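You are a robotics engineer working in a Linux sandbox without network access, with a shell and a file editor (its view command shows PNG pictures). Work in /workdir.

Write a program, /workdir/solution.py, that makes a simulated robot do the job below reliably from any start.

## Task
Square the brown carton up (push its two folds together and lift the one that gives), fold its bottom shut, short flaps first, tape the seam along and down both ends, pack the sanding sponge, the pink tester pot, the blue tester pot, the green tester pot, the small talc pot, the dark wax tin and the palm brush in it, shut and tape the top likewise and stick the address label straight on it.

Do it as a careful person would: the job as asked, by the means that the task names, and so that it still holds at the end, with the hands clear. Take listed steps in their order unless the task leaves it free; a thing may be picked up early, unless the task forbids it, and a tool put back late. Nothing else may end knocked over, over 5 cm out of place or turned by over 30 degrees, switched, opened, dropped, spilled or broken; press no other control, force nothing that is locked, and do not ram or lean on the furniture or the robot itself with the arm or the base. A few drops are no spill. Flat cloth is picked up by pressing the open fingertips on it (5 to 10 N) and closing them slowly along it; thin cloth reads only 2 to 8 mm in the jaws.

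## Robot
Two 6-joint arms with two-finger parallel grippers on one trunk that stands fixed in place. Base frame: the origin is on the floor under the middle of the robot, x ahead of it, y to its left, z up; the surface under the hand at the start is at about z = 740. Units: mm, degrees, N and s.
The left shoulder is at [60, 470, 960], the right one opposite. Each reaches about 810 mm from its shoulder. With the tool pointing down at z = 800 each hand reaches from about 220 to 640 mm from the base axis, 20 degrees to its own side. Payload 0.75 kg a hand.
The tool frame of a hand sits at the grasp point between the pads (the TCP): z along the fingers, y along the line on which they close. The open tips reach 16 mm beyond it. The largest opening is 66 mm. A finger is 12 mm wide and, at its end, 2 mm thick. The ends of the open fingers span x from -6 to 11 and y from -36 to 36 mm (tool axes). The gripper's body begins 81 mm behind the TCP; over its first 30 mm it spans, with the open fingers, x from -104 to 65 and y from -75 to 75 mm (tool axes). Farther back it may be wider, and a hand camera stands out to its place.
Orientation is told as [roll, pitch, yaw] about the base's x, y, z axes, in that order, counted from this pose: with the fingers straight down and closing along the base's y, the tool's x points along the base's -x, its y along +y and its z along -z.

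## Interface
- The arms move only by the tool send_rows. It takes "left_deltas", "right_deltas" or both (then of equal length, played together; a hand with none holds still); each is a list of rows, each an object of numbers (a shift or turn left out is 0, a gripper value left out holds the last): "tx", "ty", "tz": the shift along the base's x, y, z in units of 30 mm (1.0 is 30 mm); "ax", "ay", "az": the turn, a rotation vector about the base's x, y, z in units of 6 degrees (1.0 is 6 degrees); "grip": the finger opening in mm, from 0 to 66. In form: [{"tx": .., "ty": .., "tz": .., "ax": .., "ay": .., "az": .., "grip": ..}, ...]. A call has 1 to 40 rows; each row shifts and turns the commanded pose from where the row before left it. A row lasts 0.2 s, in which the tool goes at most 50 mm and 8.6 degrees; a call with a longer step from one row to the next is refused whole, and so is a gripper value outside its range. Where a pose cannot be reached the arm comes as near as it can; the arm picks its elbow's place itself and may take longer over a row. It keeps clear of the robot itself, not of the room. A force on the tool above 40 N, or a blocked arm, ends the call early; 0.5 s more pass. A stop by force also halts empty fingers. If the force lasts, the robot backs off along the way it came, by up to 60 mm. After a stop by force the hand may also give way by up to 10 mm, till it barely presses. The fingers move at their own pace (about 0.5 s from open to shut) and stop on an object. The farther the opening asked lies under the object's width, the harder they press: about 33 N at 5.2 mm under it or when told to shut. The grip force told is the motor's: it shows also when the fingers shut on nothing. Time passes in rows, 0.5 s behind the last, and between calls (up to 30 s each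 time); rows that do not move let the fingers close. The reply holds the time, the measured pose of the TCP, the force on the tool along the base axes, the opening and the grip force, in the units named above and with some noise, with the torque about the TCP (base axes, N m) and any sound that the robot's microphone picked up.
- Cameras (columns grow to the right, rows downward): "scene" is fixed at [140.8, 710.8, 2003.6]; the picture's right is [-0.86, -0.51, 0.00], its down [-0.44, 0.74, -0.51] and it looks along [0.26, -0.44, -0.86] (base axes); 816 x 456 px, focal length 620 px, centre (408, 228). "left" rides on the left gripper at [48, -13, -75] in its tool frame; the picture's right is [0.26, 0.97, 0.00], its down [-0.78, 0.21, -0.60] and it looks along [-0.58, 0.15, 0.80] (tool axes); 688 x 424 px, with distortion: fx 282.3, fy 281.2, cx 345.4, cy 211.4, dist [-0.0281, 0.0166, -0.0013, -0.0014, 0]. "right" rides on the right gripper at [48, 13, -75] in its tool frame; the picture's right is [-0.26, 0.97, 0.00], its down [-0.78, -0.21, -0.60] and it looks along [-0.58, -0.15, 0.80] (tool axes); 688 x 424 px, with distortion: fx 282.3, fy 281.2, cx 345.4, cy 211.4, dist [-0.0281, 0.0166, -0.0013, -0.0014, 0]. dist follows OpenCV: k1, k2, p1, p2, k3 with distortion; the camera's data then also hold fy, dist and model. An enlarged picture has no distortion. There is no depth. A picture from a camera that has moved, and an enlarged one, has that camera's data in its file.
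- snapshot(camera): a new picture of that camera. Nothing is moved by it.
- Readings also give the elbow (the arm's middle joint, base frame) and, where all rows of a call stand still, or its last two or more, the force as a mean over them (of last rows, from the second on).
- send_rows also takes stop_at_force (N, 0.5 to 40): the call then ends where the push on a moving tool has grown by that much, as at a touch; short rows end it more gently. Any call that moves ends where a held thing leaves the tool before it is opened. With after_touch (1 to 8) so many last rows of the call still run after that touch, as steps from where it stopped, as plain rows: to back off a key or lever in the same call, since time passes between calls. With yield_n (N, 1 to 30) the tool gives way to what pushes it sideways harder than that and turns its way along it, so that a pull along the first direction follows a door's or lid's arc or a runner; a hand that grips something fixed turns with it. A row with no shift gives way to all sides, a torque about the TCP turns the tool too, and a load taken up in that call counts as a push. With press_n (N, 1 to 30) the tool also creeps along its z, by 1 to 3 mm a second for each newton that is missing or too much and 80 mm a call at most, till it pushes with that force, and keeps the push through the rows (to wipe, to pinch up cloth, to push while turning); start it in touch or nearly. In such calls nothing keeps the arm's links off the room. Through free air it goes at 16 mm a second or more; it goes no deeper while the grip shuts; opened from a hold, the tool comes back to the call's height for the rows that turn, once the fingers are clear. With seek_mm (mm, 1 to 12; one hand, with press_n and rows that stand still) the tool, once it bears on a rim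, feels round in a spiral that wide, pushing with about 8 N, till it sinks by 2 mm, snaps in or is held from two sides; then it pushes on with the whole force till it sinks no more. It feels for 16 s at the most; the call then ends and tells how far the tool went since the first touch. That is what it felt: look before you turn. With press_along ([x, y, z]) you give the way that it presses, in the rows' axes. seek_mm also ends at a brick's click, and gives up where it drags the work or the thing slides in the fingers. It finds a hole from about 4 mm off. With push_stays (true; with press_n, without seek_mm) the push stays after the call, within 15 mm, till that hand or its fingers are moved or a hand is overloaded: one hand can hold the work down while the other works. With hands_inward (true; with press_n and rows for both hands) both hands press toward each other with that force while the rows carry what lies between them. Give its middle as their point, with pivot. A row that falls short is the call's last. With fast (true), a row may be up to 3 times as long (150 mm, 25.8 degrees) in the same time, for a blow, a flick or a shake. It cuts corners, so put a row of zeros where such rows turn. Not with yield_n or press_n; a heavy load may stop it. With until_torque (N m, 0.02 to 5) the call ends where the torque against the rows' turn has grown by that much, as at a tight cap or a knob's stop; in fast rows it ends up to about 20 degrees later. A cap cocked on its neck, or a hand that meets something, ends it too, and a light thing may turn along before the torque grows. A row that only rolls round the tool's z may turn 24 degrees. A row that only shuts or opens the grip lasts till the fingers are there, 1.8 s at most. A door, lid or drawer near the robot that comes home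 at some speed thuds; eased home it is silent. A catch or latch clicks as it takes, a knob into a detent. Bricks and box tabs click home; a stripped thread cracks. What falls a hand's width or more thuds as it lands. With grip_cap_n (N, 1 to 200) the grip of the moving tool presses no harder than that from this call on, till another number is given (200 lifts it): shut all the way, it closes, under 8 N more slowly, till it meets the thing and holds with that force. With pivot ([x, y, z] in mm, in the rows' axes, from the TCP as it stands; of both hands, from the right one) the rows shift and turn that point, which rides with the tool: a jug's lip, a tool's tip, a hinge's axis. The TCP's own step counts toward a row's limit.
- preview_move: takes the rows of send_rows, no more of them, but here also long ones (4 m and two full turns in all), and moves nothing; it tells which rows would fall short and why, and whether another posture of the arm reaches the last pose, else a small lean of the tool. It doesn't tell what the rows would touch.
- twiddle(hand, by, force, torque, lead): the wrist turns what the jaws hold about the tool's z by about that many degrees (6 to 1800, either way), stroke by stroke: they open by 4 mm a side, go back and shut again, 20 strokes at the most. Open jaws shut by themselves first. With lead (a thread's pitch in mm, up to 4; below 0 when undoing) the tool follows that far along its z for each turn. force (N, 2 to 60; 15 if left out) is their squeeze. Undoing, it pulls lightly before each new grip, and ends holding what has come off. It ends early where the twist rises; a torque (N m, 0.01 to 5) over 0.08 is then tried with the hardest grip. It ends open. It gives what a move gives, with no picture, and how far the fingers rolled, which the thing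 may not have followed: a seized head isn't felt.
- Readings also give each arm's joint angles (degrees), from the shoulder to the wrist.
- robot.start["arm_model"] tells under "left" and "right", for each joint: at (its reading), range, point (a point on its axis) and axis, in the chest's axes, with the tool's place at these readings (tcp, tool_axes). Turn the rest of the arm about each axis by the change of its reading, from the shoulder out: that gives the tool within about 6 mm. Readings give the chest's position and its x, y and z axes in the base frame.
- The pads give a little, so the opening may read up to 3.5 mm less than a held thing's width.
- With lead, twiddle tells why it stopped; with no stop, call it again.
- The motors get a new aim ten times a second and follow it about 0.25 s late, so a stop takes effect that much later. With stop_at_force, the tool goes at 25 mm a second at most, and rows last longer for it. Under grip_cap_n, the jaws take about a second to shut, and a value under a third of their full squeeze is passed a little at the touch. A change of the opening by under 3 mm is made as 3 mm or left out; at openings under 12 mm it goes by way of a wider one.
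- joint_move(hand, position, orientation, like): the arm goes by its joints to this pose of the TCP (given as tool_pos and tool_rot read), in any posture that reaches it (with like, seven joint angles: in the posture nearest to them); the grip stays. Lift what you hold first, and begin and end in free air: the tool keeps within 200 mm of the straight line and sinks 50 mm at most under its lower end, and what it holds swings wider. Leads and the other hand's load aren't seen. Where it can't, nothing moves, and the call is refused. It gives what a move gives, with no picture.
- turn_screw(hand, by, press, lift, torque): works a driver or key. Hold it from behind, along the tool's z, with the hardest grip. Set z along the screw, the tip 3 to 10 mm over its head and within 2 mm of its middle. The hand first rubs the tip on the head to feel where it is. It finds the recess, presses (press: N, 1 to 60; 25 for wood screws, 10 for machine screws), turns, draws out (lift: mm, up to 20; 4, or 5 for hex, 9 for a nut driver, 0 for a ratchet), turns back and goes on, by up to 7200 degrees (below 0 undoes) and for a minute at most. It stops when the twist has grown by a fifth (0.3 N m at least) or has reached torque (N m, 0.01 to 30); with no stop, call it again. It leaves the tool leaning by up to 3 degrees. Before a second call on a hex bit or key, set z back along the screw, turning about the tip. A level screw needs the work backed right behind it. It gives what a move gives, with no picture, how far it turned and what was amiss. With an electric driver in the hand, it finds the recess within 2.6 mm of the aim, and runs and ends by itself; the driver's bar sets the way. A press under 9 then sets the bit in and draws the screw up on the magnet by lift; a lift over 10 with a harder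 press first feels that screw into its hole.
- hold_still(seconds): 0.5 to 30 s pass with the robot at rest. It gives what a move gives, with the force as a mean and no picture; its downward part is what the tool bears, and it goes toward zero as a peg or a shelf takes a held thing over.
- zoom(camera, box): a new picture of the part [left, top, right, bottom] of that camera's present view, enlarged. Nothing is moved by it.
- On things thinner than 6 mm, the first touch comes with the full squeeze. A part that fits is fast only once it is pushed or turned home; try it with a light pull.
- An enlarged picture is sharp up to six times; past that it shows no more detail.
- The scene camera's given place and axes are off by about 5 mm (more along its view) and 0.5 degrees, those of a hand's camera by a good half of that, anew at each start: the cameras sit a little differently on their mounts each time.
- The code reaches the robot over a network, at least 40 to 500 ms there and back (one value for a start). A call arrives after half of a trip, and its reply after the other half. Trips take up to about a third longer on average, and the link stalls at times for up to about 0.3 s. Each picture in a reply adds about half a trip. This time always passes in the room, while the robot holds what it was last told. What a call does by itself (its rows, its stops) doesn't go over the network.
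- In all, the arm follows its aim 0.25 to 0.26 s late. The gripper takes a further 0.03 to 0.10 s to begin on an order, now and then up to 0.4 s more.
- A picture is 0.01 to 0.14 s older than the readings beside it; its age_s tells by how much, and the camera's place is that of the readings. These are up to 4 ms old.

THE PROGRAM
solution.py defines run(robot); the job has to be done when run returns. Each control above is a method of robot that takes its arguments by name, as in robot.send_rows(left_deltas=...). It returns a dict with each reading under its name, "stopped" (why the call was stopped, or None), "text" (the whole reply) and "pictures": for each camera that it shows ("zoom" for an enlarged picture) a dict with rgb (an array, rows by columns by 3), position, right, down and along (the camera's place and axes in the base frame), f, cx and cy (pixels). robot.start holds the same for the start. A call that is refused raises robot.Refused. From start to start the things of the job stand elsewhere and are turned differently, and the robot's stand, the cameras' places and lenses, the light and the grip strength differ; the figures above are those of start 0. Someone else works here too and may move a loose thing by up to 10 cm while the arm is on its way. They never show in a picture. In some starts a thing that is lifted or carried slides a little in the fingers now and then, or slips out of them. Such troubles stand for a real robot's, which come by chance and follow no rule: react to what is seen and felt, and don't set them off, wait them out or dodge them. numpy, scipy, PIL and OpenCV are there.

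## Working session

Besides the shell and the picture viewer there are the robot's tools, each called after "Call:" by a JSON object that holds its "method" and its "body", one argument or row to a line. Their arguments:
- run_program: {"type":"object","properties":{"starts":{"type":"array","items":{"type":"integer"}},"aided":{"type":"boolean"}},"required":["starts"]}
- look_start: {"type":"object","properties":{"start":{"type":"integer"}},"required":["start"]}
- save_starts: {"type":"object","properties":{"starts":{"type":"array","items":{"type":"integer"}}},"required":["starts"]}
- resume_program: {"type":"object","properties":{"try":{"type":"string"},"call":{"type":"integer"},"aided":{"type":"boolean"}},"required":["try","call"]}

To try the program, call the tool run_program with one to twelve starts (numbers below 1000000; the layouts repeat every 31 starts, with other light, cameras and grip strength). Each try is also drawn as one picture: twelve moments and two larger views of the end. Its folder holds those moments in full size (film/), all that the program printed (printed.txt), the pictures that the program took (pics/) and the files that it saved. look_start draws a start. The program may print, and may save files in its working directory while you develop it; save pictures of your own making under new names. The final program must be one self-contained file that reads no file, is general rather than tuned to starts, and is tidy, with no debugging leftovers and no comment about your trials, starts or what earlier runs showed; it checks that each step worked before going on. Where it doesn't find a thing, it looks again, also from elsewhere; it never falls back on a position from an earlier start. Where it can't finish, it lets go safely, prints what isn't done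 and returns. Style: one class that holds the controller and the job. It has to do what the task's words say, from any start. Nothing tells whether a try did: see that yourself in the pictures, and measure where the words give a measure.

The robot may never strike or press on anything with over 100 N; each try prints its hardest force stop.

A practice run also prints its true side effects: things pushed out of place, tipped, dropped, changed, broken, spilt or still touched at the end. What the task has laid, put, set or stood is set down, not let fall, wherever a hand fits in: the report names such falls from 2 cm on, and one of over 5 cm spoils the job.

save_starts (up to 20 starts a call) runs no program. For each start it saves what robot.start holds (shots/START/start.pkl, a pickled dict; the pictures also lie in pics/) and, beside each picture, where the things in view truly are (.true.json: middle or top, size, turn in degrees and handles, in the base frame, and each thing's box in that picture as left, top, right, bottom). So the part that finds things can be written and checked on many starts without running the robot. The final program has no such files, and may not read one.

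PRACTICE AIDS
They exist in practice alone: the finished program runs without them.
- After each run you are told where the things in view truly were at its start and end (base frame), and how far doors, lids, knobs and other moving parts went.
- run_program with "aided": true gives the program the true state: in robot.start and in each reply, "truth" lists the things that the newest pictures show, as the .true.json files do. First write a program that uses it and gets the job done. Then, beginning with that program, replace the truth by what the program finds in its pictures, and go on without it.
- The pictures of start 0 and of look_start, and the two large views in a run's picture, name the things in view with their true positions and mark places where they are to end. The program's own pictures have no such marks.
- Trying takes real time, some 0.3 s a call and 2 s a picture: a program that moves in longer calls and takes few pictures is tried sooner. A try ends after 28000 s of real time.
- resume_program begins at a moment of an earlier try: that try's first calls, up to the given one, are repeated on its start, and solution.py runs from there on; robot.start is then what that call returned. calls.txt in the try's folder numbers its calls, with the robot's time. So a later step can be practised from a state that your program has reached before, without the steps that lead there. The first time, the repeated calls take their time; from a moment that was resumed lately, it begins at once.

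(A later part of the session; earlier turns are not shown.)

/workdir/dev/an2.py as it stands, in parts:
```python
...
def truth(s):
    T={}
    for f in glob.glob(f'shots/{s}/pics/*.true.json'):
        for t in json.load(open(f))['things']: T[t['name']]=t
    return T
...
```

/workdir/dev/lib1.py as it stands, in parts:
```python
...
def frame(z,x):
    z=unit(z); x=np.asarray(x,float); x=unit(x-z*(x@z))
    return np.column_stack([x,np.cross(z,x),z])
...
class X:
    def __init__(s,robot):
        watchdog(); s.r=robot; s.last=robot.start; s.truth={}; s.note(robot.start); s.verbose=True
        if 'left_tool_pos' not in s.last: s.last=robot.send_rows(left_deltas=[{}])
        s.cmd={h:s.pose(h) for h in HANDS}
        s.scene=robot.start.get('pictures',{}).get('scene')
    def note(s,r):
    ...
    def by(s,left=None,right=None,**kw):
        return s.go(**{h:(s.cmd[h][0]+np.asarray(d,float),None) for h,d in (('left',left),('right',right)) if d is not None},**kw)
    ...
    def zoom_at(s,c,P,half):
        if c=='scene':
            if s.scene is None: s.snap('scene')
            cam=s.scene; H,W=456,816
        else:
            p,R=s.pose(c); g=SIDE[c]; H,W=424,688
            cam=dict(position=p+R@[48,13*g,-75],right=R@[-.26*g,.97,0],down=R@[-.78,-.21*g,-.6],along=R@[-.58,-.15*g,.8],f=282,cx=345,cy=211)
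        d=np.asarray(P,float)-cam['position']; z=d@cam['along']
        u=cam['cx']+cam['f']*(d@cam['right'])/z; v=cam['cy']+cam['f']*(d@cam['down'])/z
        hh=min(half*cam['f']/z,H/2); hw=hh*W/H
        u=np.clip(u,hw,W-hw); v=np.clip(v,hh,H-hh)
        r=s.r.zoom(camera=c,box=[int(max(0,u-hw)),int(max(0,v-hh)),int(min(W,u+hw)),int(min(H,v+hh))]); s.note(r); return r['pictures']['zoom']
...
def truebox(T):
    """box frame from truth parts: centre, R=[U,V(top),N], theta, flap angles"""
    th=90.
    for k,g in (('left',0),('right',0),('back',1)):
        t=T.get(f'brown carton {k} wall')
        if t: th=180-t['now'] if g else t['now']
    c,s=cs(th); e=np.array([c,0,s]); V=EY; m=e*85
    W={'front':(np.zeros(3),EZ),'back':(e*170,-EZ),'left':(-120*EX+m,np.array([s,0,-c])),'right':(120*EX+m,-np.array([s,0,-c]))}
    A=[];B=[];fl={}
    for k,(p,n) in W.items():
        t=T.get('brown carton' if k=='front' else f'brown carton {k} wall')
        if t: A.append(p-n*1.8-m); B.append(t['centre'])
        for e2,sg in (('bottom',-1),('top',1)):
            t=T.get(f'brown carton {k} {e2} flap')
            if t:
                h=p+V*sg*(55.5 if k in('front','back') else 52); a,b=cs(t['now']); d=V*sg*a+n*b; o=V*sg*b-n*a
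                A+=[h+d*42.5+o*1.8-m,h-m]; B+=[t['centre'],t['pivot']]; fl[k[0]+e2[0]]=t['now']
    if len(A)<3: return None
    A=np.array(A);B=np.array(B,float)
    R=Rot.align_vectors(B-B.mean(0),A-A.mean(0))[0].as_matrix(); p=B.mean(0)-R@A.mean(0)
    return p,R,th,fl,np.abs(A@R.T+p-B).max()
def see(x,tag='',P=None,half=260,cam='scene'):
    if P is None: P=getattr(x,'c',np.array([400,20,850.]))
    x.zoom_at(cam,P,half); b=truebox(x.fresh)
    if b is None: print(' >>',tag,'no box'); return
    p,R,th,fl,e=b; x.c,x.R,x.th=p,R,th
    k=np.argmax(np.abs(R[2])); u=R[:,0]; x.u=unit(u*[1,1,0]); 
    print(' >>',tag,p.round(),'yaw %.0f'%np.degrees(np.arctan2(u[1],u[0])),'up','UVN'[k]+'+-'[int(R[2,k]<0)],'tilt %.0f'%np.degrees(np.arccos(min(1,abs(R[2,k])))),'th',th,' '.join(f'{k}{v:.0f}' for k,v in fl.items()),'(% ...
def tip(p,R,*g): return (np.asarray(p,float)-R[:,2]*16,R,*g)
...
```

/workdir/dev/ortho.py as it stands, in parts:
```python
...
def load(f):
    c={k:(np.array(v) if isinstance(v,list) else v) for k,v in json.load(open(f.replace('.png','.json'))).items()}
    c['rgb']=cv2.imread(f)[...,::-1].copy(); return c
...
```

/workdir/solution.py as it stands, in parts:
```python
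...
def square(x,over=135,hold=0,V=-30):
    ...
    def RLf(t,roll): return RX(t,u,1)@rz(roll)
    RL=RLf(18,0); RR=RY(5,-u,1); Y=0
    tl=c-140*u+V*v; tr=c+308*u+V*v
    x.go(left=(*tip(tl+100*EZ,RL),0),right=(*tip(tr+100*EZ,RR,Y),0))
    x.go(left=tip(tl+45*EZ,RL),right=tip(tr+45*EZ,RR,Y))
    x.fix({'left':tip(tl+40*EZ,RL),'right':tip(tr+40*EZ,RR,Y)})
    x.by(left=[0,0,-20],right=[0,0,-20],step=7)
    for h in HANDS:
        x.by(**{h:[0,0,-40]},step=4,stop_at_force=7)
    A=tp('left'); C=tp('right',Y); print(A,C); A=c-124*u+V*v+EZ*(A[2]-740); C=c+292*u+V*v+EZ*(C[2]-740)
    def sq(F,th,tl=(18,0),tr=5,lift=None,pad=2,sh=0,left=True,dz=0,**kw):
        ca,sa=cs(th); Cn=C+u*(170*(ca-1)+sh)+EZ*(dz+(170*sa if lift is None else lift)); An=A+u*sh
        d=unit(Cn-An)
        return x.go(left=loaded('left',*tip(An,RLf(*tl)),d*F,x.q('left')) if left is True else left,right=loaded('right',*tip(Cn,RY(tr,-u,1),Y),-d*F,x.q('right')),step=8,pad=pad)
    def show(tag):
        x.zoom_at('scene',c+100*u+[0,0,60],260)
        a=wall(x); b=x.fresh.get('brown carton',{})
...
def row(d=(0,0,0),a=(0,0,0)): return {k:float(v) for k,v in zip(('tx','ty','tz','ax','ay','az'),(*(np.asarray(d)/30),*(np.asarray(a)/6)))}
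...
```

```bash
mkdir -p /workdir/src; cd /workdir; cat > src/a_geometry.py <<'EOF'
"""Squares up a flat carton, tapes its bottom, packs it, tapes its top and labels it.

Units are mm, degrees and N, in the base frame. A hand's pose is (fingertip position, axes).
The carton's frame lies in its middle: u along the seam, v across it, w from bottom to top.
"""
import cv2
import numpy as np
from scipy.spatial.transform import Rotation

EX, EY, EZ = np.eye(3)
HANDS = ("left", "right")
SIDE = {"left": -1.0, "right": 1.0}
OTHER = {"left": "right", "right": "left"}
DOWN = np.diag([-1.0, 1.0, -1.0])
TABLE = 740.0

# The arms: sizes, joint ranges, and how the soft joints sag, stick and give (degrees, N m/rad).
SHOULDER = {"left": np.array([60.0, 470.0, 960.0]), "right": np.array([60.0, -470.0, 960.0])}
UPPER_ARM, FOREARM, HAND, TIP, CRANK = 305.9, 300.0, 216.0, 16.0, 11.25
LOWEST = np.array([-175.0, -104.0, 20.0, -175.0, -105.0, -175.0])
HIGHEST = np.array([175.0, 70.0, 178.0, 175.0, 126.0, 175.0])
SAG = np.array([0.0, -0.9, -0.55, 0.0, 0.13, 0.05])
PLAY = np.array([0.11, 0.66, 0.44, 0.2, 0.24, 0.26])
STIFFNESS = np.array([80.0, 235.0, 280.0, 60.0, 200.0, 40.0])


def cos_sin(degrees):
    return np.cos(np.radians(degrees)), np.sin(np.radians(degrees))


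def norm(vector):
    return float(np.linalg.norm(vector))


def unit(vector):
    return np.asarray(vector, float) / norm(vector)


def wrap(degrees, period=360.0):
    return (degrees + period / 2) % period - period / 2


def turn(vector):
    """The rotation with this rotation vector (degrees)."""
    return cv2.Rodrigues(np.radians(np.asarray(vector, float)))[0]


def turn_vector(rotation):
    return np.degrees(Rotation.from_matrix(rotation).as_rotvec())


def about_y(degrees):
    c, s = cos_sin(degrees)
    return np.array([[c, 0, s], [0, 1, 0], [-s, 0, c]])


def about_z(degrees):
    c, s = cos_sin(degrees)
    return np.array([[c, -s, 0], [s, c, 0], [0, 0, 1]])


def heading(degrees):
    return np.array([*cos_sin(degrees), 0.0])


def bearing(vector):
    return float(np.degrees(np.arctan2(vector[1], vector[0])))


def at_height(point, z):
    return np.array([point[0], point[1], z], float)


def axes(z, x):
    """Axes whose z is given and whose x is as near to the given one as can be."""
    z = unit(z)
    x = unit(x - z * (x @ z))
    return np.column_stack([x, np.cross(z, x), z])


def leaning(toward, degrees):
    """Fingers that point down and, by so many degrees, toward a level direction."""
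    c, s = cos_sin(degrees)
    return -EZ * c + toward * s


def shifted(pose, by):
    return (pose[0] + by, *pose[1:])


def backed(pose, distance):
    return shifted(pose, -pose[1][:, 2] * distance)


def chain(hand, q):
    """Fingertip, tool axes, elbow, wrist and the six joint axes at the angles q."""
    s = SIDE[hand]
    base = about_z(s * q[0])
    elbow = SHOULDER[hand] + base @ about_y(q[1] + CRANK)[:, 2] * UPPER_ARM
    forearm = base @ about_y(q[1] + q[2])
    wrist = elbow + forearm[:, 2] * FOREARM
    rolled = forearm @ about_z(s * q[3])
    tool = rolled @ about_y(q[4]) @ about_z(s * q[5])
    joints = np.array([s * EZ, base[:, 1], base[:, 1], s * forearm[:, 2], rolled[:, 1], s * tool[:, 2]])
    return wrist + tool[:, 2] * HAND, tool, elbow, wrist, joints


def forward(hand, q):
    return chain(hand, q)[:2]


def joint_torques(hand, q, force, point=None):
    """What the joints bear (N m) when the tool pushes with this force at its tip or at a point."""
    tip, _, elbow, wrist, joints = chain(hand, q)
    levers = (tip if point is None else point) - np.array([SHOULDER[hand]] * 2 + [elbow] + [wrist] * 3)
    return np.sum(joints * np.cross(levers, force), axis=1) / 1000


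def postures(hand, pose):
    """The two sets of joint angles for a pose; out of reach, those of the stretched arm."""
    s = SIDE[hand]
    wrist = pose[0] - pose[1][:, 2] * HAND - SHOULDER[hand]
    swivel = bearing(wrist)
    bend = np.arccos(np.clip((wrist @ wrist - UPPER_ARM**2 - FOREARM**2) / (2 * UPPER_ARM * FOREARM), -1, 0.995))
    lift = np.arctan2(norm(wrist[:2]), wrist[2]) - np.arctan2(FOREARM * np.sin(bend), UPPER_ARM + FOREARM * np.cos(bend))
    lift, bend = np.degrees(lift), np.degrees(bend)
    rest = (about_z(swivel) @ about_y(lift + bend)).T @ pose[1]
    pitch = np.degrees(np.arccos(np.clip(rest[2, 2], -1, 1)))
    roll, spin = bearing(rest[:, 2]), bearing([-rest[2, 0], rest[2, 1]])
    arm = [s * swivel, lift - CRANK, bend + CRANK]
    return [np.array(arm + [s * roll, pitch, s * spin]),
            np.array(arm + [wrap(s * roll + 180), -pitch, wrap(s * spin + 180)])]


def inverse(hand, pose, near):
    """The joint angles for a pose that lie nearest to the given ones."""
    both = postures(hand, pose)
    for q in both:
        q[[3, 5]] = near[[3, 5]] + wrap(q[[3, 5]] - near[[3, 5]])
    return min(both, key=lambda q: np.abs(q - near).sum())


def margin(q):
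    """Degrees to the nearest end of a joint's range."""
    return float(np.minimum(q - LOWEST, HIGHEST - q).min())


def reach(hand, pose):
    return max(margin(q) for q in postures(hand, pose))


def between(a, b, share):
    """The pose (with its force) part of the way from a to b."""
    return (a[0] + (b[0] - a[0]) * share, turn(turn_vector(b[1] @ a[1].T) * share) @ a[1], a[2] + (b[2] - a[2]) * share)


def row_between(a, b):
    """The row that takes the command from one fingertip pose to another."""
    shift = ((b[0] - b[1][:, 2] * TIP) - (a[0] - a[1][:, 2] * TIP)) / 30
    spin = turn_vector(b[1] @ a[1].T) / 6
    return np.concatenate([shift, spin])

EOF
cat > src/m_motion.py <<'EOF'

class CartonPacker:
    """Controller and job."""

    def __init__(self, robot):
        self.robot = robot
        self.reading = robot.start
        self.offsets = {hand: np.zeros(6) for hand in HANDS}
        self.way = {hand: np.zeros(6) for hand in HANDS}
        self.load = {hand: None for hand in HANDS}
        self.goal, self.force, self.aim = {}, {}, {}
        for hand in HANDS:
            self.adopt(hand)

    # ---- Readings and motion ----

    def read_angles(self, hand):
        tool = Rotation.from_euler("xyz", self.reading[hand + "_tool_rot"], degrees=True).as_matrix() @ DOWN
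        tip = np.array(self.reading[hand + "_tool_pos"]) + tool[:, 2] * TIP
        told = np.delete(np.array(self.reading[hand + "_joint angles"], float), 2)
        exact = inverse(hand, (tip, tool), told)
        return exact if np.abs(exact - told).max() < 0.3 else told

    def angles(self, hand):
        return self.read_angles(hand) + self.offsets[hand]

    def pose(self, hand):
        return forward(hand, self.angles(hand))

    def planned(self, hand):
        return forward(hand, self.goal[hand])

    def gap(self, hand):
        return self.reading[hand + "_finger_gap"]

    def command(self, hand):
        """The pose to ask for so that the soft arm comes to rest at its goal, pushing as wanted."""
        q = self.goal[hand]
        torque = joint_torques(hand, q, self.force[hand])
        if self.load[hand] is not None:
            weight, place = self.load[hand]
            tip, tool = forward(hand, q)
            torque += joint_torques(hand, q, EZ * weight, tip + tool @ place)
        return forward(hand, q - self.offsets[hand] + SAG + PLAY * self.way[hand] + np.degrees(torque / STIFFNESS))

    def adopt(self, hand):
        """Takes the place where the arm stands as its goal."""
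        self.goal[hand], self.force[hand] = self.angles(hand), np.zeros(3)
        self.aim[hand] = self.command(hand)

    def send(self, rows, grips=None, **options):
        """Plays rows (six numbers each) for one hand or both; tells whether they ran through."""
        count = len(next(iter(rows.values())))
        for first in range(0, count, 40):
            deltas = {}
            for hand, own in rows.items():
                part = [dict(zip(("tx", "ty", "tz", "ax", "ay", "az"), map(float, row))) for row in own[first:first + 40]]
                if grips and hand in grips and first == 0:
                    part[0]["grip"] = float(grips[hand])
                deltas[hand + "_deltas"] = part
            self.reading = self.robot.send_rows(**deltas, **options)
            if self.reading["stopped"]:
                for hand in rows:
                    self.adopt(hand)
                return False
        return True

    def follow(self, steps, grips=None, rest=0, **options):
        """Leads the arms through steps, each {hand: (joint angles, force)}."""
        hands = [hand for hand in HANDS if hand in steps[0]]
        rows = {hand: [] for hand in hands}
        for step in steps:
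            new = {}
            for hand in hands:
                q, self.force[hand] = step[hand]
                self.way[hand] = np.clip(self.way[hand] + (q - self.goal[hand]) / 0.3, -1, 1)
                self.goal[hand] = q
                aim = self.command(hand)
                new[hand], self.aim[hand] = row_between(self.aim[hand], aim), aim
            parts = int(max(max(norm(row[:3]) / 1.6, norm(row[3:]) / 1.4) for row in new.values())) + 1
            for hand in hands:
                rows[hand] += [new[hand] / parts] * parts
        for hand in hands:
            rows[hand] += [np.zeros(6)] * rest
        return self.send(rows, grips, **options)

    def move(self, *ways, step=25.0, grips=None, rest=0, **options):
        """Moves in straight lines through ways, each {hand: (tip, axes[, force to push with])}."""
        hands = [hand for hand in HANDS if any(hand in way for way in ways)]
        here = {hand: (*self.planned(hand), self.force[hand]) for hand in hands}
        q = {hand: self.goal[hand] for hand in hands}
        steps = []
        for way in ways:
            there = {hand: (*way[hand], np.zeros(3))[:3] if hand in way else here[hand] for hand in hands}
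            count = max(max(norm(there[hand][0] - here[hand][0]) / step, norm(there[hand][2] - here[hand][2]) / 4,
                            norm(turn_vector(there[hand][1] @ here[hand][1].T)) / min(7.0, 2 + step / 5)) for hand in hands)
            count = int(count) + 1
            for k in range(1, count + 1):
                steps.append({})
                for hand in hands:
                    pose = between(here[hand], there[hand], k / count)
                    q[hand] = inverse(hand, pose, q[hand])
                    steps[-1][hand] = (q[hand], pose[2])
            here = there
        return self.follow(steps, grips, rest, **options)

    def shift(self, step=25.0, **by):
        return self.move({hand: shifted(self.planned(hand), vector) for hand, vector in by.items()}, step=step)

    def settle(self, *hands, tries=2, within=2.0):
        """Takes out what free arms still miss their goals by."""
        for _ in range(tries):
            rows = {hand: row_between(self.pose(hand), self.planned(hand)) for hand in hands}
            rows = {hand: row for hand, row in rows.items()
                    if norm(self.pose(hand)[0] - self.planned(hand)[0]) > within or norm(row[3:]) * 6 > 1.0}
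            if not rows:
                return
            parts = int(max(max(norm(row[:3]), norm(row[3:])) for row in rows.values())) + 1
            self.send({hand: [row / parts] * parts for hand, row in rows.items()})

    def grip(self, cap=200, **openings):
        self.send({hand: [np.zeros(6)] * 3 for hand in openings}, openings, grip_cap_n=cap)

    def touch(self, hand, direction, depth, force=7.0):
        """Feels its way along a direction; tells whether it met something."""
        return not self.move({hand: shifted(self.planned(hand), direction * depth)}, step=4, stop_at_force=force)

    def glide(self, targets, grips=None):
        """Takes the arms straight through their joints' space to these angles."""
        starts = {hand: self.goal[hand] for hand in targets}
        count = int(max(np.abs(targets[hand] - starts[hand]).max() for hand in targets) / 6) + 1
        shares = np.arange(1, count + 1) / count
        return self.follow([{hand: (starts[hand] + (targets[hand] - starts[hand]) * share, np.zeros(3)) for hand in targets}
                            for share in shares], grips)

    def swing(self, poses, grips=None):
        targets = {}
        for hand, pose in poses.items():
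            options = sorted(postures(hand, pose), key=lambda q: (margin(q) < 2, np.abs(q - self.goal[hand]).sum()))
            targets[hand] = options[0]
        self.glide(targets, grips)
        self.settle(*poses)

EOF
cat > dev/aid.py <<'EOF'

import pickle,time
np.set_printoptions(precision=1,suppress=True,linewidth=200)
cs=cos_sin
def watchdog(sec=900):
    import threading,os,sys
    def die(): print('WATCHDOG'); sys.stdout.flush(); os._exit(3)
    t=threading.Timer(sec,die); t.daemon=True; t.start()
EOF
sed -n '/^def truebox/,/return p,R,th,fl/p' dev/lib1.py | sed 's/Rot\.align/Rotation.align/' >> dev/aid.py
cat >> dev/aid.py <<'EOF'
class Dev(CartonPacker):
    def __init__(s,robot,sec=900):
        watchdog(sec); s.truth={}; s.fresh={}; s.note(robot.start); s.scn=robot.start.get('pictures',{}).get('scene')
        if 'left_tool_pos' not in robot.start: robot.start=robot.send_rows(left_deltas=[{}])
        super().__init__(robot); s.c=np.array([400,20,850.])
    def note(s,r): s.fresh={t['name']:t for t in r.get('truth',[])}; s.truth.update(s.fresh)
    def follow(s,steps,*a,**k):
        for h in steps[0]:
            m=min(steps,key=lambda e:margin(e[h][0]))[h][0]
            if margin(m)<0: print('  !! limit',h,m)
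        r=super().follow(steps,*a,**k)
        if not r and 'stop_at_force' not in k: print('  !! stopped',s.reading['time_s'],s.reading['stopped'][:110])
        return r
    def shot(s,c):
        r=s.robot.snapshot(camera=c); s.note(r)
        if c=='scene': s.scn=r['pictures']['scene']
        return r['pictures'][c]
    def zoom_at(s,P,half):
        if s.scn is None: s.shot('scene')
        cam=s.scn; H,W=456,816; d=np.asarray(P,float)-cam['position']; z=d@cam['along']
        u=cam['cx']+cam['f']*(d@cam['right'])/z; v=cam['cy']+cam['f']*(d@cam['down'])/z
        hh=min(half*cam['f']/z,H/2); hw=hh*W/H; u=np.clip(u,hw,W-hw); v=np.clip(v,hh,H-hh)
        r=s.robot.zoom(camera='scene',box=[int(max(0,u-hw)),int(max(0,v-hh)),int(min(W,u+hw)),int(min(H,v+hh))]); s.note(r); return r['pictures']['zoom']
    def see(x,tag='',P=None,half=260,cam=None):
        x.shot(cam) if cam else x.zoom_at(x.c if P is None else P,half)
        b=truebox(x.fresh); g=x.fresh.get('red tape gun'); g='gun %s y%s t%s'%(g['centre'],g['yaw'],g['tilt']) if g else ''
        if b is None: print(' >>',tag,'no box',g); return
        p,R,th,fl,e=b; x.c,x.R,x.th=p,R,th
        k=np.argmax(np.abs(R[2])); u=R[:,0]; x.u=unit(u*[1,1,0])
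        print(' >>',tag,p.round(),'yaw %.0f'%bearing(u),'UVN'[k]+'+-'[int(R[2,k]<0)],'tilt %.0f'%np.degrees(np.arccos(min(1,abs(R[2,k])))),'th %.0f'%th,' '.join(f'{k}{v:.0f}' for k,v in fl.items()),g)
    def rep(s,tag,*hs):
        print(tag,'t',s.reading['time_s'],*[f"{h[0]} {s.pose(h)[0]} err {s.pose(h)[0]-s.planned(h)[0]} F {s.reading[h+'_contact_force']} gap {s.gap(h)}" for h in hs or HANDS])
EOF
cat > dev/mk.sh <<'EOF'
#!/bin/bash
cd /workdir; cat src/[a-y]_*.py dev/aid.py "$@" > solution.py; python3 -c "import ast;ast.parse(open('solution.py').read())"
EOF
cat > dev/e.py <<'EOF'
def leanR(u,s,tilt,cam=-1): return axes(leaning(-s*u,tilt),cam*s*u)
def longs(x,H):
    c,u=x.c.copy(),x.u; c[2]=H; v=np.cross(EZ,u)
    def far(a,tilt,U,out=0,r=60):
        ca,sa=cs(a); return (c+v*(85-r*sa+12*ca+out)+EZ*(r*ca+4*sa)+u*U,leanR(u,1,tilt))
    def near(a,U,r=60,off=33):
        ca,sa=cs(a); return (c-v*(85-r*sa+4*ca-off)+EZ*(r*ca+4*sa)+u*U,leanR(u,-1,30))
    x.shift(left=np.array([0,20,70]),right=np.array([0,-20,70]))
    x.swing({'left':near(0,-40,125,2),'right':far(0,55,110,25,120)},{'left':60,'right':0})
    x.move({'left':near(0,-20,48,2),'right':far(0,50,10,30)},step=15); x.settle(*HANDS); x.grip(left=0); x.see('held')
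    for a,t,U in ((0,50,10),(20,46,10),(45,42,20),(70,38,35),(90,35,45)):
        x.move({'right':far(a,t,U,r=60-a/9)},step=8); x.settle('right',tries=1); x.see(a)
    x.send({'right':[np.zeros(6)]*8},press_n=12,press_along=[0,0,-1],push_stays=True); x.see('press'); x.rep('')
    x.grip(left=66)
    for a,U in ((0,-10),(20,-15),(45,-30),(70,-45),(90,-50)):
        x.move({'left':near(a,U,r=62-a/9)},step=8); x.settle('left',tries=1); x.see(a)
    x.send({'left':[np.zeros(6)]*8},press_n=10,press_along=[0,0,-1],push_stays=True); x.rep('')
    x.shift(right=u*60+EZ*90); x.settle('right'); x.see('held'); x.rep('')
def run(robot):
    x=Dev(robot); x.see('start'); longs(x,936.5); print(x.truth.get('red tape gun'))
EOF
dev/mk.sh dev/e.py
```

```text
(no output)
```

Call:
{"method": "resume_program", "body": {
  "try": "030_start9",
  "call": 158,
  "aided": true
}}

```text
start 9: the program ran to its end; ended at 263 s after 50 calls; force stops 0; side effects: kit carton front bottom is still touched; picture: runs/035_start9/film.png
truly, at the start (base frame, mm): brown carton middle [427.0, 141.0, 742.0], turned -87.0 degrees; sanding sponge middle [427.0, 377.0, 752.0], turned 69.0 degrees; brown carton inside top [377.0, 139.0, 828.0], turned -87.0 degrees; pink tester pot middle [332.0, 340.0, 762.0], turned -96.0 degrees; blue tester pot middle [435.0, 478.0, 762.0], turned 137.0 degrees; green tester pot middle [331.0, 558.0, 762.0], turned 155.0 degrees; small talc pot middle [517.0, 519.0, 762.0], turned -69.0 degrees; dark wax tin middle [302.0, 414.0, 753.0], turned -56.0 degrees; palm brush middle [270.0, 278.0, 761.0], turned 70.0 degrees; address label middle [518.0, -369.0, 815.0], turned -87.0 degrees; brown carton back bottom flap middle [337.0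, -34.0, 752.0], turned to 0.0 degrees (shut 90.0, open 0.0); brown carton front bottom flap middle [328.0, 136.0, 742.0], turned to 0.0 degrees (shut 90.0, open 0.0); brown carton left bottom flap middle [330.0, 171.0, 749.0], turned to 0.0 degrees (shut 90.0, open 0.0); brown carton back wall middle [436.0, -28.0, 752.0], turned to 178.0 degrees (shut 90.0, open 0.0); brown carton left wall middle [425.0, 176.0, 749.0], turned to 2.0 degrees (shut 90.0, open 0.0); brown carton back top flap middle [534.0, -23.0, 752.0], turned to 0.0 degrees (shut 90.0, open 0.0)
truly, at the end (base frame, mm): brown carton middle [375.0, -52.0, 881.0], turned -53.0 degrees; sanding sponge middle [427.0, 377.0, 752.0], turned 69.0 degrees; pink tester pot middle [332.0, 340.0, 762.0], turned -96.0 degrees; blue tester pot middle [435.0, 478.0, 762.0], turned 137.0 degrees; green tester pot middle [331.0, 558.0, 762.0], turned 155.0 degrees; small talc pot middle [517.0, 519.0, 762.0], turned -69.0 degrees; dark wax tin middle [302.0, 414.0, 753.0], turned -56.0 degrees; palm brush middle [270.0, 278.0, 761.0], turned 70.0 degrees; address label middle [518.0, -369.0, 815.0], turned -87.0 degrees; brown carton front bottom flap middle [376.0, -51.0, 980.0], turned to 1.4 degrees (shut 90.0, open 0.0); brown carton left bottom flap middle [381.0, 83.0, 974.0], turned to 17.8 degrees (shut 90.0, open 0.0); brown carton right bottom flap middle [498.0, -67.0, 950.0], turned to 67.4 degrees (shut 90.0, open 0.0); brown carton left wall middle [374.0, 94.0, 881.0], turned to 87.0 degrees (shut 90.0, open 0.0); brown carton back bottom flap middle [520.0, 47.0, 980.0], turned to -1.6 degrees (shut 90.0, open 0.0); brown carton right wall middle [521.0, -100.0, 881.0], turned to 87.0 degrees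 (shut 90.0, open 0.0); brown carton back wall middle [519.0, 46.0, 882.0], turned to 93.0 degrees (shut 90.0, open 0.0)
truly, parts that move: brown carton back bottom flap turns from 90 (shut) to 0 (open) degrees: 0 at the start, -4.1 to 2.7 on the way, -1.6 at the end; brown carton front bottom flap turns from 90 (shut) to 0 (open) degrees: 0 at the start, -5.4 to 2.9 on the way, 1.4 at the end; brown carton left bottom flap turns from 90 (shut) to 0 (open) degrees: 0 at the start, -17.7 to 43.9 on the way, 17.8 at the end; brown carton back wall turns from 90 (shut) to 0 (open) degrees: 178 at the start, 45 to 178 on the way, 93 at the end; brown carton left wall turns from 90 (shut) to 0 (open) degrees: 2 at the start, 2 to 135.1 on the way, 87 at the end; brown carton back top flap turns from 90 (shut) to 0 (open) degrees: 0 at the start, -0.9 to 6 on the way, 1.4 at the end; brown carton left top flap turns from 90 (shut) to 0 (open) degrees: 0 at the start, 0 to 0.8 on the way, 0.8 at the end; brown carton front top flap turns from 90 (shut) to 0 (open) degrees: 0 at the start, -0.4 to 1.3 on the way, 1.1 at the end
 >> start [383. -80. 881.] yaw -41 V- tilt 0 th 88 fb-1 bb-1 lb19 rb66 
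  !! limit left [  73.5   47.8   17.   -15.6   89.2 -150.9]
  !! limit right [ 25.4  58.1  17.   58.  117.7  89.3]
  !! limit right [ 26.5  58.4  17.   57.2 116.6  89.3]
 >> held [384. -76. 881.] yaw -43 V- tilt 0 th 88 fb-4 bb0 lb19 rb66 
  !! limit right [ 34.4  60.8  17.   51.6 109.   90.2]
 >> 0 [385. -73. 882.] yaw -41 V- tilt 1 th 88 fb-4 bb1 lb19 rb66 
  !! limit right [ 34.   59.9  17.   50.8 109.9  90.3]
 >> 20 [385. -72. 882.] yaw -41 V- tilt 0 th 88 fb-4 bb1 lb19 rb66 
  !! limit right [ 34.1  59.   17.   46.4 110.4  89.6]
 >> 45 [385. -72. 882.] yaw -41 V- tilt 0 th 88 fb-4 bb1 lb19 rb66 
 >> 70 [384. -75. 882.] yaw -42 V- tilt 0 th 88 fb-5 bb1 lb19 rb69 
 >> 90 [384. -76. 882.] yaw -42 V- tilt 0 th 88 fb-4 bb1 lb19 rb73 
 >> press [384. -76. 882.] yaw -43 V- tilt 0 th 88 fb-4 bb1 lb19 rb73 
 t 242.4 l [ 305.6 -135.5  971. ] err [ -5.1  -2.8 -13.5] F [2.5, -10.6, -0.1] gap 2.5 r [432.8 -73.2 957.9] err [-6.9  9.9 17.4] F [-12.8, -1.1, 14.6] gap 0.0
 >> 0 [387. -81. 883.] yaw -40 V- tilt 1 th 89 fb2 bb3 lb19 rb74 
 >> 20 [390. -73. 881.] yaw -44 V- tilt 0 th 92 fb3 bb2 lb19 rb74 
 >> 45 [404. -60. 881.] yaw -54 V- tilt 0 th 92 fb3 bb2 lb19 rb75 
 >> 70 [412. -50. 881.] yaw -61 V- tilt 0 th 91 fb3 bb2 lb19 rb73 
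 >> 90 [415. -47. 881.] yaw -61 V- tilt 0 th 91 fb3 bb2 lb19 rb73 
 t 258.9 l [344.6 -47.6 967.1] err [-0.4 -0.3 26.6] F [-6.6, -2.8, 14.2] gap 66.1 r [448.6 -88.2 954. ] err [ 8.8 -5.  13.5] F [6.3, 5.7, 16.9] gap 0.0
  !! limit right [ 29.4  55.7  17.   36.7 115.3  84.2]
 >> held [447.  -3. 881.] yaw -53 V- tilt 0 th 87 fb1 bb-2 lb18 rb67 
 t 262.3 l [377.7 -20.8 951.8] err [32.6 26.5 11.3] F [2.8, -5.3, 12.6] gap 66.0 r [ 462.9 -134.  1017.8] err [ 0.9  0.4 -1.7] F [2.9, 1.7, 0.4] gap 0.0
None
```

```bash
cd /workdir; cat dev/lay.py; timeout 100 python3 dev/lay.py | head -30; grep -n "def run" -A45 runs/021_start9/solution.py | cut -c1-220 | head -70
```

```text
import sys; sys.path.insert(0,'dev')
from an2 import *
S=0.33
ims=[]
for s in range(20):
    T=truth(s); im=np.full((230,450,3),255,np.uint8)
    px=lambda p:(int((700-p[1])*S),int((800-p[0])*S))
    def poly(P,col,t=1): cv2.polylines(im,[np.array([px(p) for p in P])],True,col,t)
    i=T['brown carton inside']; a=np.radians(i['yaw']); u=np.array([np.cos(a),np.sin(a)]); v=np.array([-u[1],u[0]])
    c=np.array(i['top'][:2])+49.5*v; L=np.array(T['address label']['centre'][:2])
    poly([c+u*a+v*b for a,b in ((-120,-141),(290,-141),(290,141),(-120,141))],(30,100,180))
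    poly([c+u*a+v*b for a,b in ((-120,-56),(290,-56),(290,56),(-120,56))],(30,100,180))
    poly([L+d for d in ((-57,-38),(57,-38),(57,38),(-57,38))],(0,0,0))
    cv2.circle(im,px(L+(-41,140)),int(58*S),(0,120,255),1); poly([L+(-215,114),L+(-90,114)],(0,0,255),5); cv2.circle(im,px(L+(77,93)),5,(0,0,0),1)
    poly([(L[0]-290,700),(L[0]-290,-660)],(120,120,120)); poly([(165,700),(165,-660)],(0,0,0),2)
    poly([(L[0]+100,L[1]+490),(L[0]+100,L[1]+900)],(0,160,0))
    for p in ((60,470),(60,-470)): cv2.circle(im,px(p),int(600*S),(220,220,220),1)
    n=0
    for k,t in T.items():
        if any(w in k for w in('pot','tin','brush','sponge')):
            n+=1
            p=np.array(t['centre'][:2])
            if 'sponge' in k:
                a=np.radians(t['yaw']); e=np.array([np.cos(a),np.sin(a)]); f=np.array([-e[1],e[0]])
                poly([p+e*a+f*b for a,b in ((-45,-25),(45,-25),(45,25),(-45,25))],(90,90,90),2)
            else: cv2.circle(im,px(p),int(t['size'][0]/2*S),(200,0,200),-1)
    cv2.putText(im,f"{s} n={n} c={c.round()}",(2,12),0,0.4,(0,0,0),1); cv2.rectangle(im,(0,0),(449,229),(0,0,0),1)
    ims.append(im)
cv2.imwrite('tmp/m.png',np.vstack([np.hstack(ims[i:i+4]) for i in range(0,20,4)]))
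222:def run(robot):
223-    x=X(robot); x.verbose=False
224-    tip=lambda p,R,y=0: (p-R[:,2]*16-R[:,1]*y,R)
225-    tp=lambda h,y=0: x.pose(h)[0]+x.pose(h)[1]@[0,y,16]
226-    c=np.array([427,141,740.]); u=np.array([*cs(-87),0]); v=np.cross(EZ,u); V=-30
227-    def show(tag):
228-        x.zoom_at('scene',c+100*u+[0,0,100],280)
229-        a=wall(x); b=x.fresh.get('brown carton',{})
230-        l,r=tp('left'),tp('right')
231-        print(tag,'ang',a,b.get('centre'),b.get('tilt'),'L',np.array([(l-c)@u,(l-c)@v,l[2]]),'R',np.array([(r-c)@u,(r-c)@v,r[2]]),'d',round(np.linalg.norm(l-r)),x.last['left_contact_force'][1:],x.last['right_contact_
232-    def st(th,k,tl,tr,m=110):
233-        ca,sa=cs(th); A=np.array([-240.,0]); C=np.array([170*ca,170*sa]); phi=np.arctan2(170*sa,240+170*ca)*k
234-        M=np.array([[np.cos(phi),np.sin(phi)],[-np.sin(phi),np.cos(phi)]]); A=M@A; C=M@C; o=m-(A[0]+C[0])/2
235-        P=lambda a:c+V*v+u*(a[0]+o)+EZ*(a[1])
236-        x.go(left=tip(P(A)-u*4+EZ*2,RY(tl,u,-1)),right=tip(P(C)+u*2-EZ*4,RY(tr,-u,1)),step=10,pad=1)
237-    for a in ((60,.5,35,10),(75,.8,38,10),(90,1,40,10),(105,1,45,10),(120,1,50,10),(135,1,55,10),(150,1,60,10)):
238-        st(*a); show(a)
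239-    for a in ((135,1,55,10),(120,.9,55,10),(105,.6,55,10),(95,.3,55,10),(85,.1,50,10),(75,0,50,10),(60,0,50,10)):
240-        st(*a); show(a)
241-    x.by(right=u*40+EZ*50); show('free')
```

View /workdir/tmp/m.png

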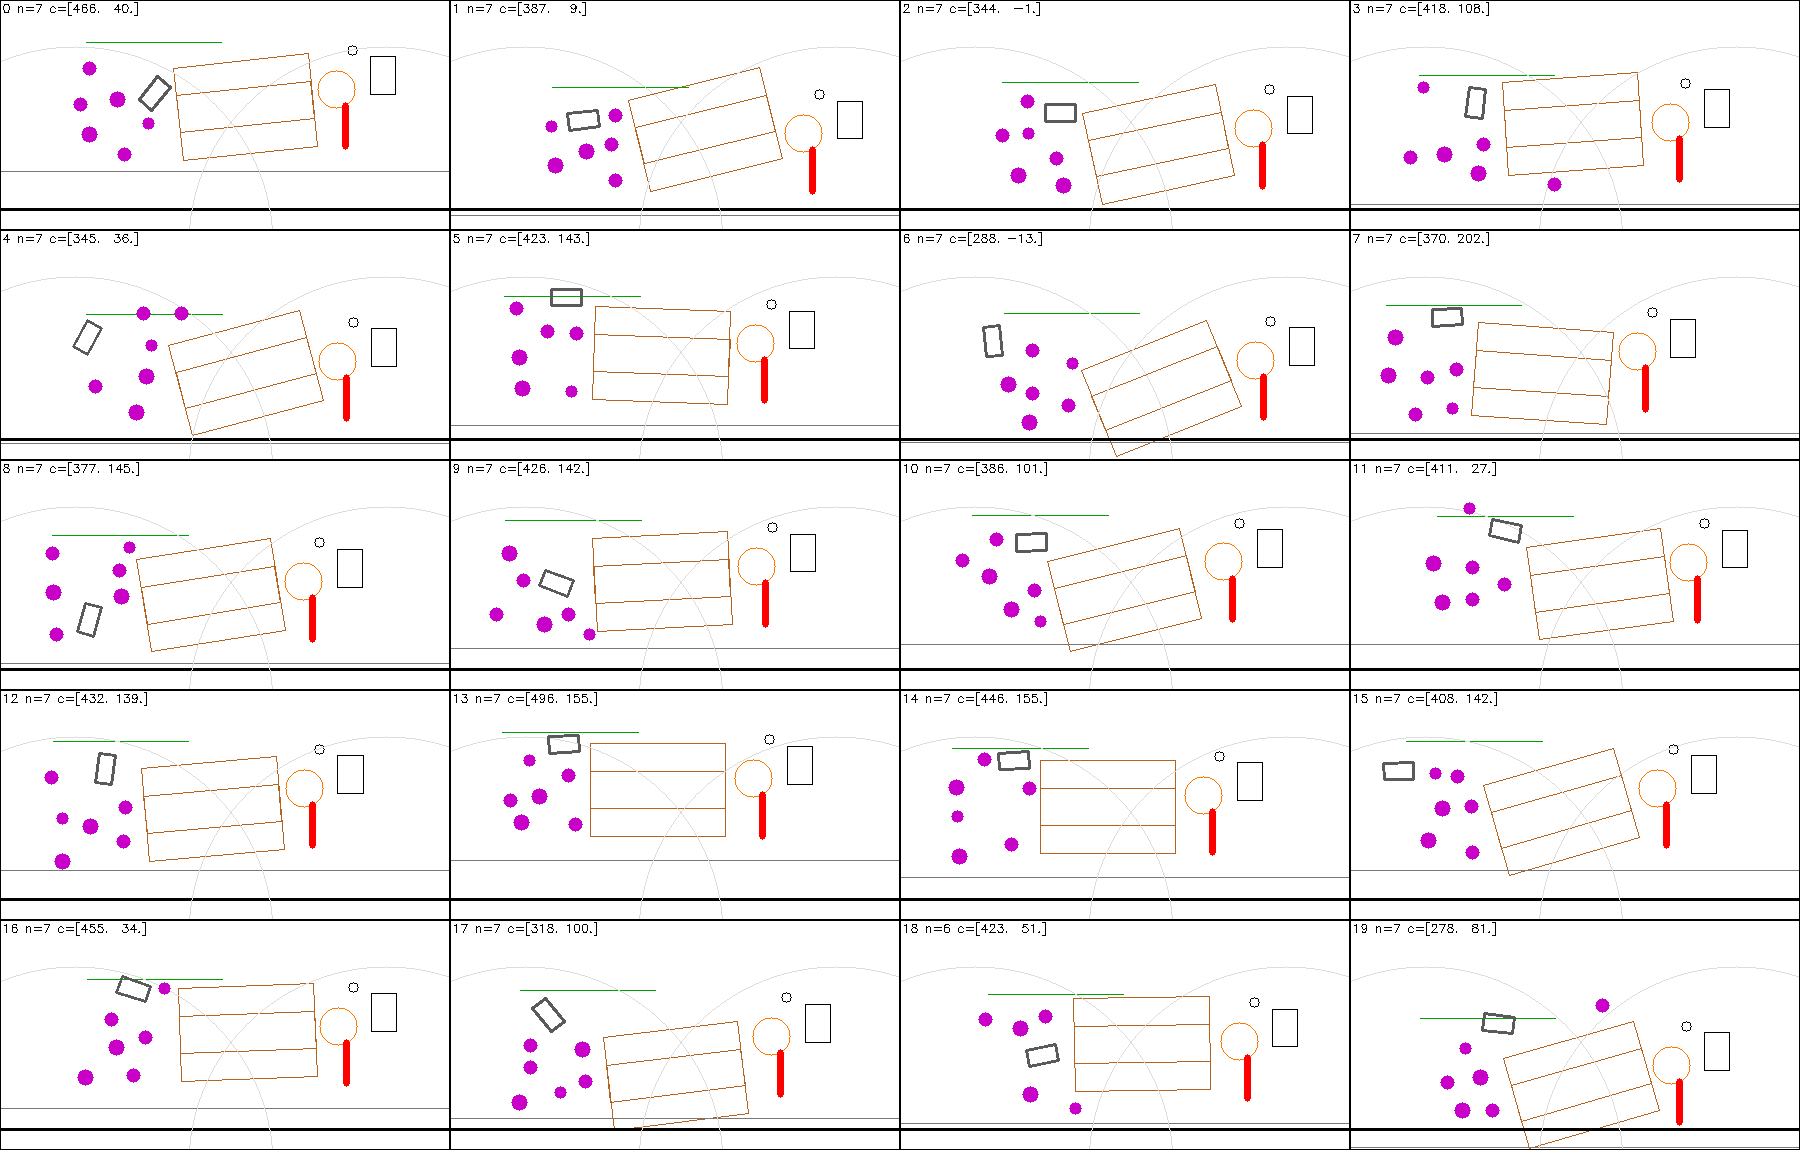

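```bash
cd /workdir; for r in 016_start9 018_start17 019_start9 020_start9 021_start9; do echo $r; cut -c1-170 runs/$r/printed.txt | head -14; done
```

```text
016_start9
(30, 3, 'y', 5, 0) z 743 740: 9:2.0 12:2.0 15:2.0 18:2.0 22:2.0 26:6.7 0.2 0.0 [-3.3, 25.1, 4.6]
[428.0, 138.0, 742.0] 2.0
(30, 3, 'y', 30, 3) z 744 740: 9:2.0 12:2.0 15:2.0 18:2.0 22:2.0 26:2.0 0.1 0.0 [0.1, 25.4, 1.8]
[432.0, 135.0, 742.0] 2.0
(40, 0, 'y', 5, 0) z 740 740: 9:2.0 12:2.0 15:2.0 18:2.0 22:2.0 26:2.0 0.0 0.0 [-1.7, 1.5, 1.7]
[442.0, 181.0, 742.0] 2.0
(30, 3, 'x', 17, 0) z 742 742: 9:2.0 12:2.0 15:2.0 18:2.0 22:2.0 26:2.0 1.9 0.0 [3.1, -0.1, -4.3]
[439.0, 169.0, 742.0] 2.0
(30, 3, 'x', 24, 0) z 750 743: 9:2.0 12:2.0 15:2.0 18:2.0 22:2.0 26:2.0 2.0 0.0 [2.4, -0.3, -6.1]
[439.0, 169.0, 742.0] 2.0
018_start17
('y', 30, 5, 0) z 757 740: d 401 z 758.1 742.9 | [-2.8, 2.6, -0.4] 
(array([318.2, 107.2, 740. ]), array([ 0.1, -1. ,  0. ])) 2.0
('y', 24, 5, 0) z 754 740: d 399 z 756.5 743.1 | [-2.9, 2.6, 2.9] 
(array([318.2, 114.2, 740. ]), array([ 0.1, -1. ,  0. ])) 2.0
('y', 30, 30, 6) z 761 746: d 390 z 763.9 756.9 | [-2.8, 2.9, 3.9] 
(array([316.1, 113. , 740. ]), array([ 0.1, -1. ,  0. ])) 2.0
('y', 30, 30, 8) z 762 746: d 382 z 764.7 759.5 | [-4.7, 3.2, 1.9] 
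(array([315.1, 112. , 740. ]), array([ 0.1, -1. ,  0. ])) 2.0
('x+', 24, 5, 0) z 755 740: d 382 z 756.8 741.1 | [-3.1, 3.0, 0.7] 
(array([316.1, 118. , 740. ]), array([ 0.1, -1. ,  0. ])) 2.0
('x+', 17, 5, 0) z 742 740: d 420 z 742.5 740.5 | 10:2.0 13:7.6 [-4.9, 22.1, 10.9] 
(array([324.1,  97. , 740. ]), array([ 0.1, -1. ,  0. ])) 2.0
('x-', 17, 5, 0) z 744 740: d 413 z 745.3 740.4 | 10:2.0 13:2.0 16:2.0 19:7.9 [-8.5, 27.1, 5.1] 
(array([329. ,  78.9, 740. ]), array([ 0.1, -1. ,  0. ])) 2.0
019_start9
[388.4 280.1 743. ] [ 412.3 -166.5  740. ]
12 ang 2.0 [425.0, 136.0, 745.0] 1 L [-123.9  -29.8  744.9] R [295.9 -38.9 751.8] 12.2 [-9.8, -6.7] 
15 ang 2.0 [425.0, 136.0, 745.0] 1 L [-123.5  -29.7  744.9] R [295.9 -38.6 752.4] 14.3 [-12.3, -5.6] 
18 ang 2.0 [425.0, 136.0, 745.0] 1 L [-123.4  -29.8  744.9] R [295.5 -38.4 753.1] 17.5 [-14.9, -6.9] 
22 ang 2.0 [425.0, 136.0, 745.0] 2 L [-123.3  -29.8  744.9] R [295.2 -38.7 754.1] 21.0 [-20.8, -5.4] 
25 ang 2.0 [425.0, 136.0, 745.0] 2 L [-123.4  -29.7  744.8] R [294.7 -38.7 754.8] 24.1 [-22.1, -4.3] 
28 ang 6.5 [426.0, 136.0, 742.0] 0 L [-123.2  -29.8  745.1] R [294.2 -38.  755.7] 27.2 [-26.6, -4.2] 
(5, 50) ang 48.8 [421.0, 91.0, 742.0] 0 L [-77.3 -28.6 744.9] R [284.4 -30.3 865.1] 8.2 [-3.2, -0.4] 
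(4, 70) ang 66.6 [426.0, 61.0, 742.0] 0 L [-48.5 -24.7 743.1] R [271.9 -27.5 894.1] 8.8 [-4.6, -0.6] 
(4, 90) ang 93.8 [421.0, 25.0, 745.0] 1 L [-13.1 -32.4 745.6] R [232.3 -35.2 909.3] 3.5 [-8.6, -1.3] 
100 ang 100.8 [429.0, 27.0, 744.0] 1 L [-17.7 -26.2 746.1] R [213.  -25.8 895.2] 6.1 [-12.7, 0.4] 
left off ang 89.7 [416.0, 81.0, 755.0] 6 L [-70.3 -32.8 770. ] R [203.6 -34.4 894.8] -2.4 [-8.0, 0.5] 
110 ang 34.1 [411.0, 168.0, 764.0] 11 L [-177.3  -32.   872.4] R [177.3 -33.2 884. ] -0.9 [-8.5, 0.9] 
120 ang 34.1 [411.0, 168.0, 764.0] 11 L [-177.3  -32.   872.7] R [149.4 -35.2 870. ] -0.1 [-8.6, -0.1] 
020_start9
100.8
101.3
101.8
0 97.3 [10.4, 10.2, -1.2] [-0.9, 1.1, -0.4]
1 89.2 [10.2, 8.2, -1.6] [-1.0, 0.7, -0.6]
2 81.0 [9.4, 5.8, -2.0] [0.2, 1.7, -0.6]
3 72.9 [9.7, 5.4, -2.3] [-0.1, 0.8, -0.4]
4 64.2 [8.8, 5.8, -2.7] [-0.8, 1.0, -0.1]
5 54.6 [6.6, 2.4, -0.1] [-0.7, 0.9, -0.4]
47.4
021_start9
(60, 0.5, 35, 10) ang 57.0 [419.0, 88.0, 759.0] 8 L [-70.5 -33.1 780.1] R [286.3 -28.8 865.4] d 367 [6.9, -7.4] [-2.3, 3.5] 
(75, 0.8, 38, 10) ang 72.8 [421.0, 82.0, 782.0] 20 L [-56.8 -31.5 829.7] R [278.  -29.3 872.9] d 338 [5.3, -5.8] [-9.3, 1.6] 
(90, 1, 40, 10) ang 90.6 [422.0, 74.0, 803.0] 31 L [-37.1 -32.3 871.7] R [260.2 -28.2 884.2] d 298 [2.3, -6.4] [-12.5, 4.6] 
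(105, 1, 45, 10) ang 106.7 [427.0, 64.0, 812.0] 36 L [-22.2 -24.4 890.7] R [235.2 -30.5 897.6] d 258 [6.6, 0.1] [-9.4, 2.4] 
(120, 1, 50, 10) ang 124.7 [426.0, 45.0, 821.0] 42 L [  3.6 -26.4 908.6] R [211.9 -33.3 906.3] d 208 [7.2, 3.6] [-10.8, 0.1] 
(135, 1, 55, 10) ang 135.0 [430.0, 25.0, 821.0] 41 L [ 23.1 -27.6 907.8] R [202.  -25.1 908.9] d 179 [11.7, 1.7] [-17.8, -0.7] 
(150, 1, 60, 10) ang 135.1 [451.0, 20.0, 815.0] 38 L [ 24.2  -9.  894.6] R [203.2  -3.3 906.8] d 180 [24.7, 3.6] [-23.2, 8.8] 
(135, 1, 55, 10) ang 135.0 [440.0, 22.0, 817.0] 37 L [ 25.  -28.  894.5] R [202.6 -16.7 905.7] d 178 [3.2, -9.4] [4.6, 5.8] 
(120, 0.9, 55, 10) ang 130.6 [425.0, 25.0, 811.0] 35 L [ 12.8 -32.6 887.2] R [206.7 -36.1 898.7] d 194 [-3.3, -5.4] [11.0, 1.4] 
(105, 0.6, 55, 10) ang 116.5 [424.0, 29.0, 791.0] 24 L [ -3.2 -31.8 843.6] R [223.9 -35.7 898.4] d 234 [-0.4, 2.9] [9.4, -0.8] 
(95, 0.3, 55, 10) ang 107.3 [423.0, 23.0, 765.0] 11 L [ -8.  -34.8 790.1] R [226.  -37.3 899.3] d 258 [2.1, 3.5] [9.8, -0.2] 
(85, 0.1, 50, 10) ang 95.2 [423.0, 23.0, 742.0] 0 L [-14.4 -35.4 759.2] R [230.9 -38.2 899.3] d 282 [1.9, 3.1] [10.1, 0.5] 
(75, 0, 50, 10) ang 92.1 [423.0, 23.0, 742.0] 0 L [-20.9 -34.  746.5] R [240.8 -38.3 896.3] d 302 [-0.3, 4.7] [9.4, -1.4] 
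(60, 0, 50, 10) ang 88.0 [423.0, 23.0, 742.0] 0 L [-41.8 -34.4 742.2] R [261.5 -38.9 878.5] d 332 [-2.6, -2.4] [9.3, -1.2] 
```

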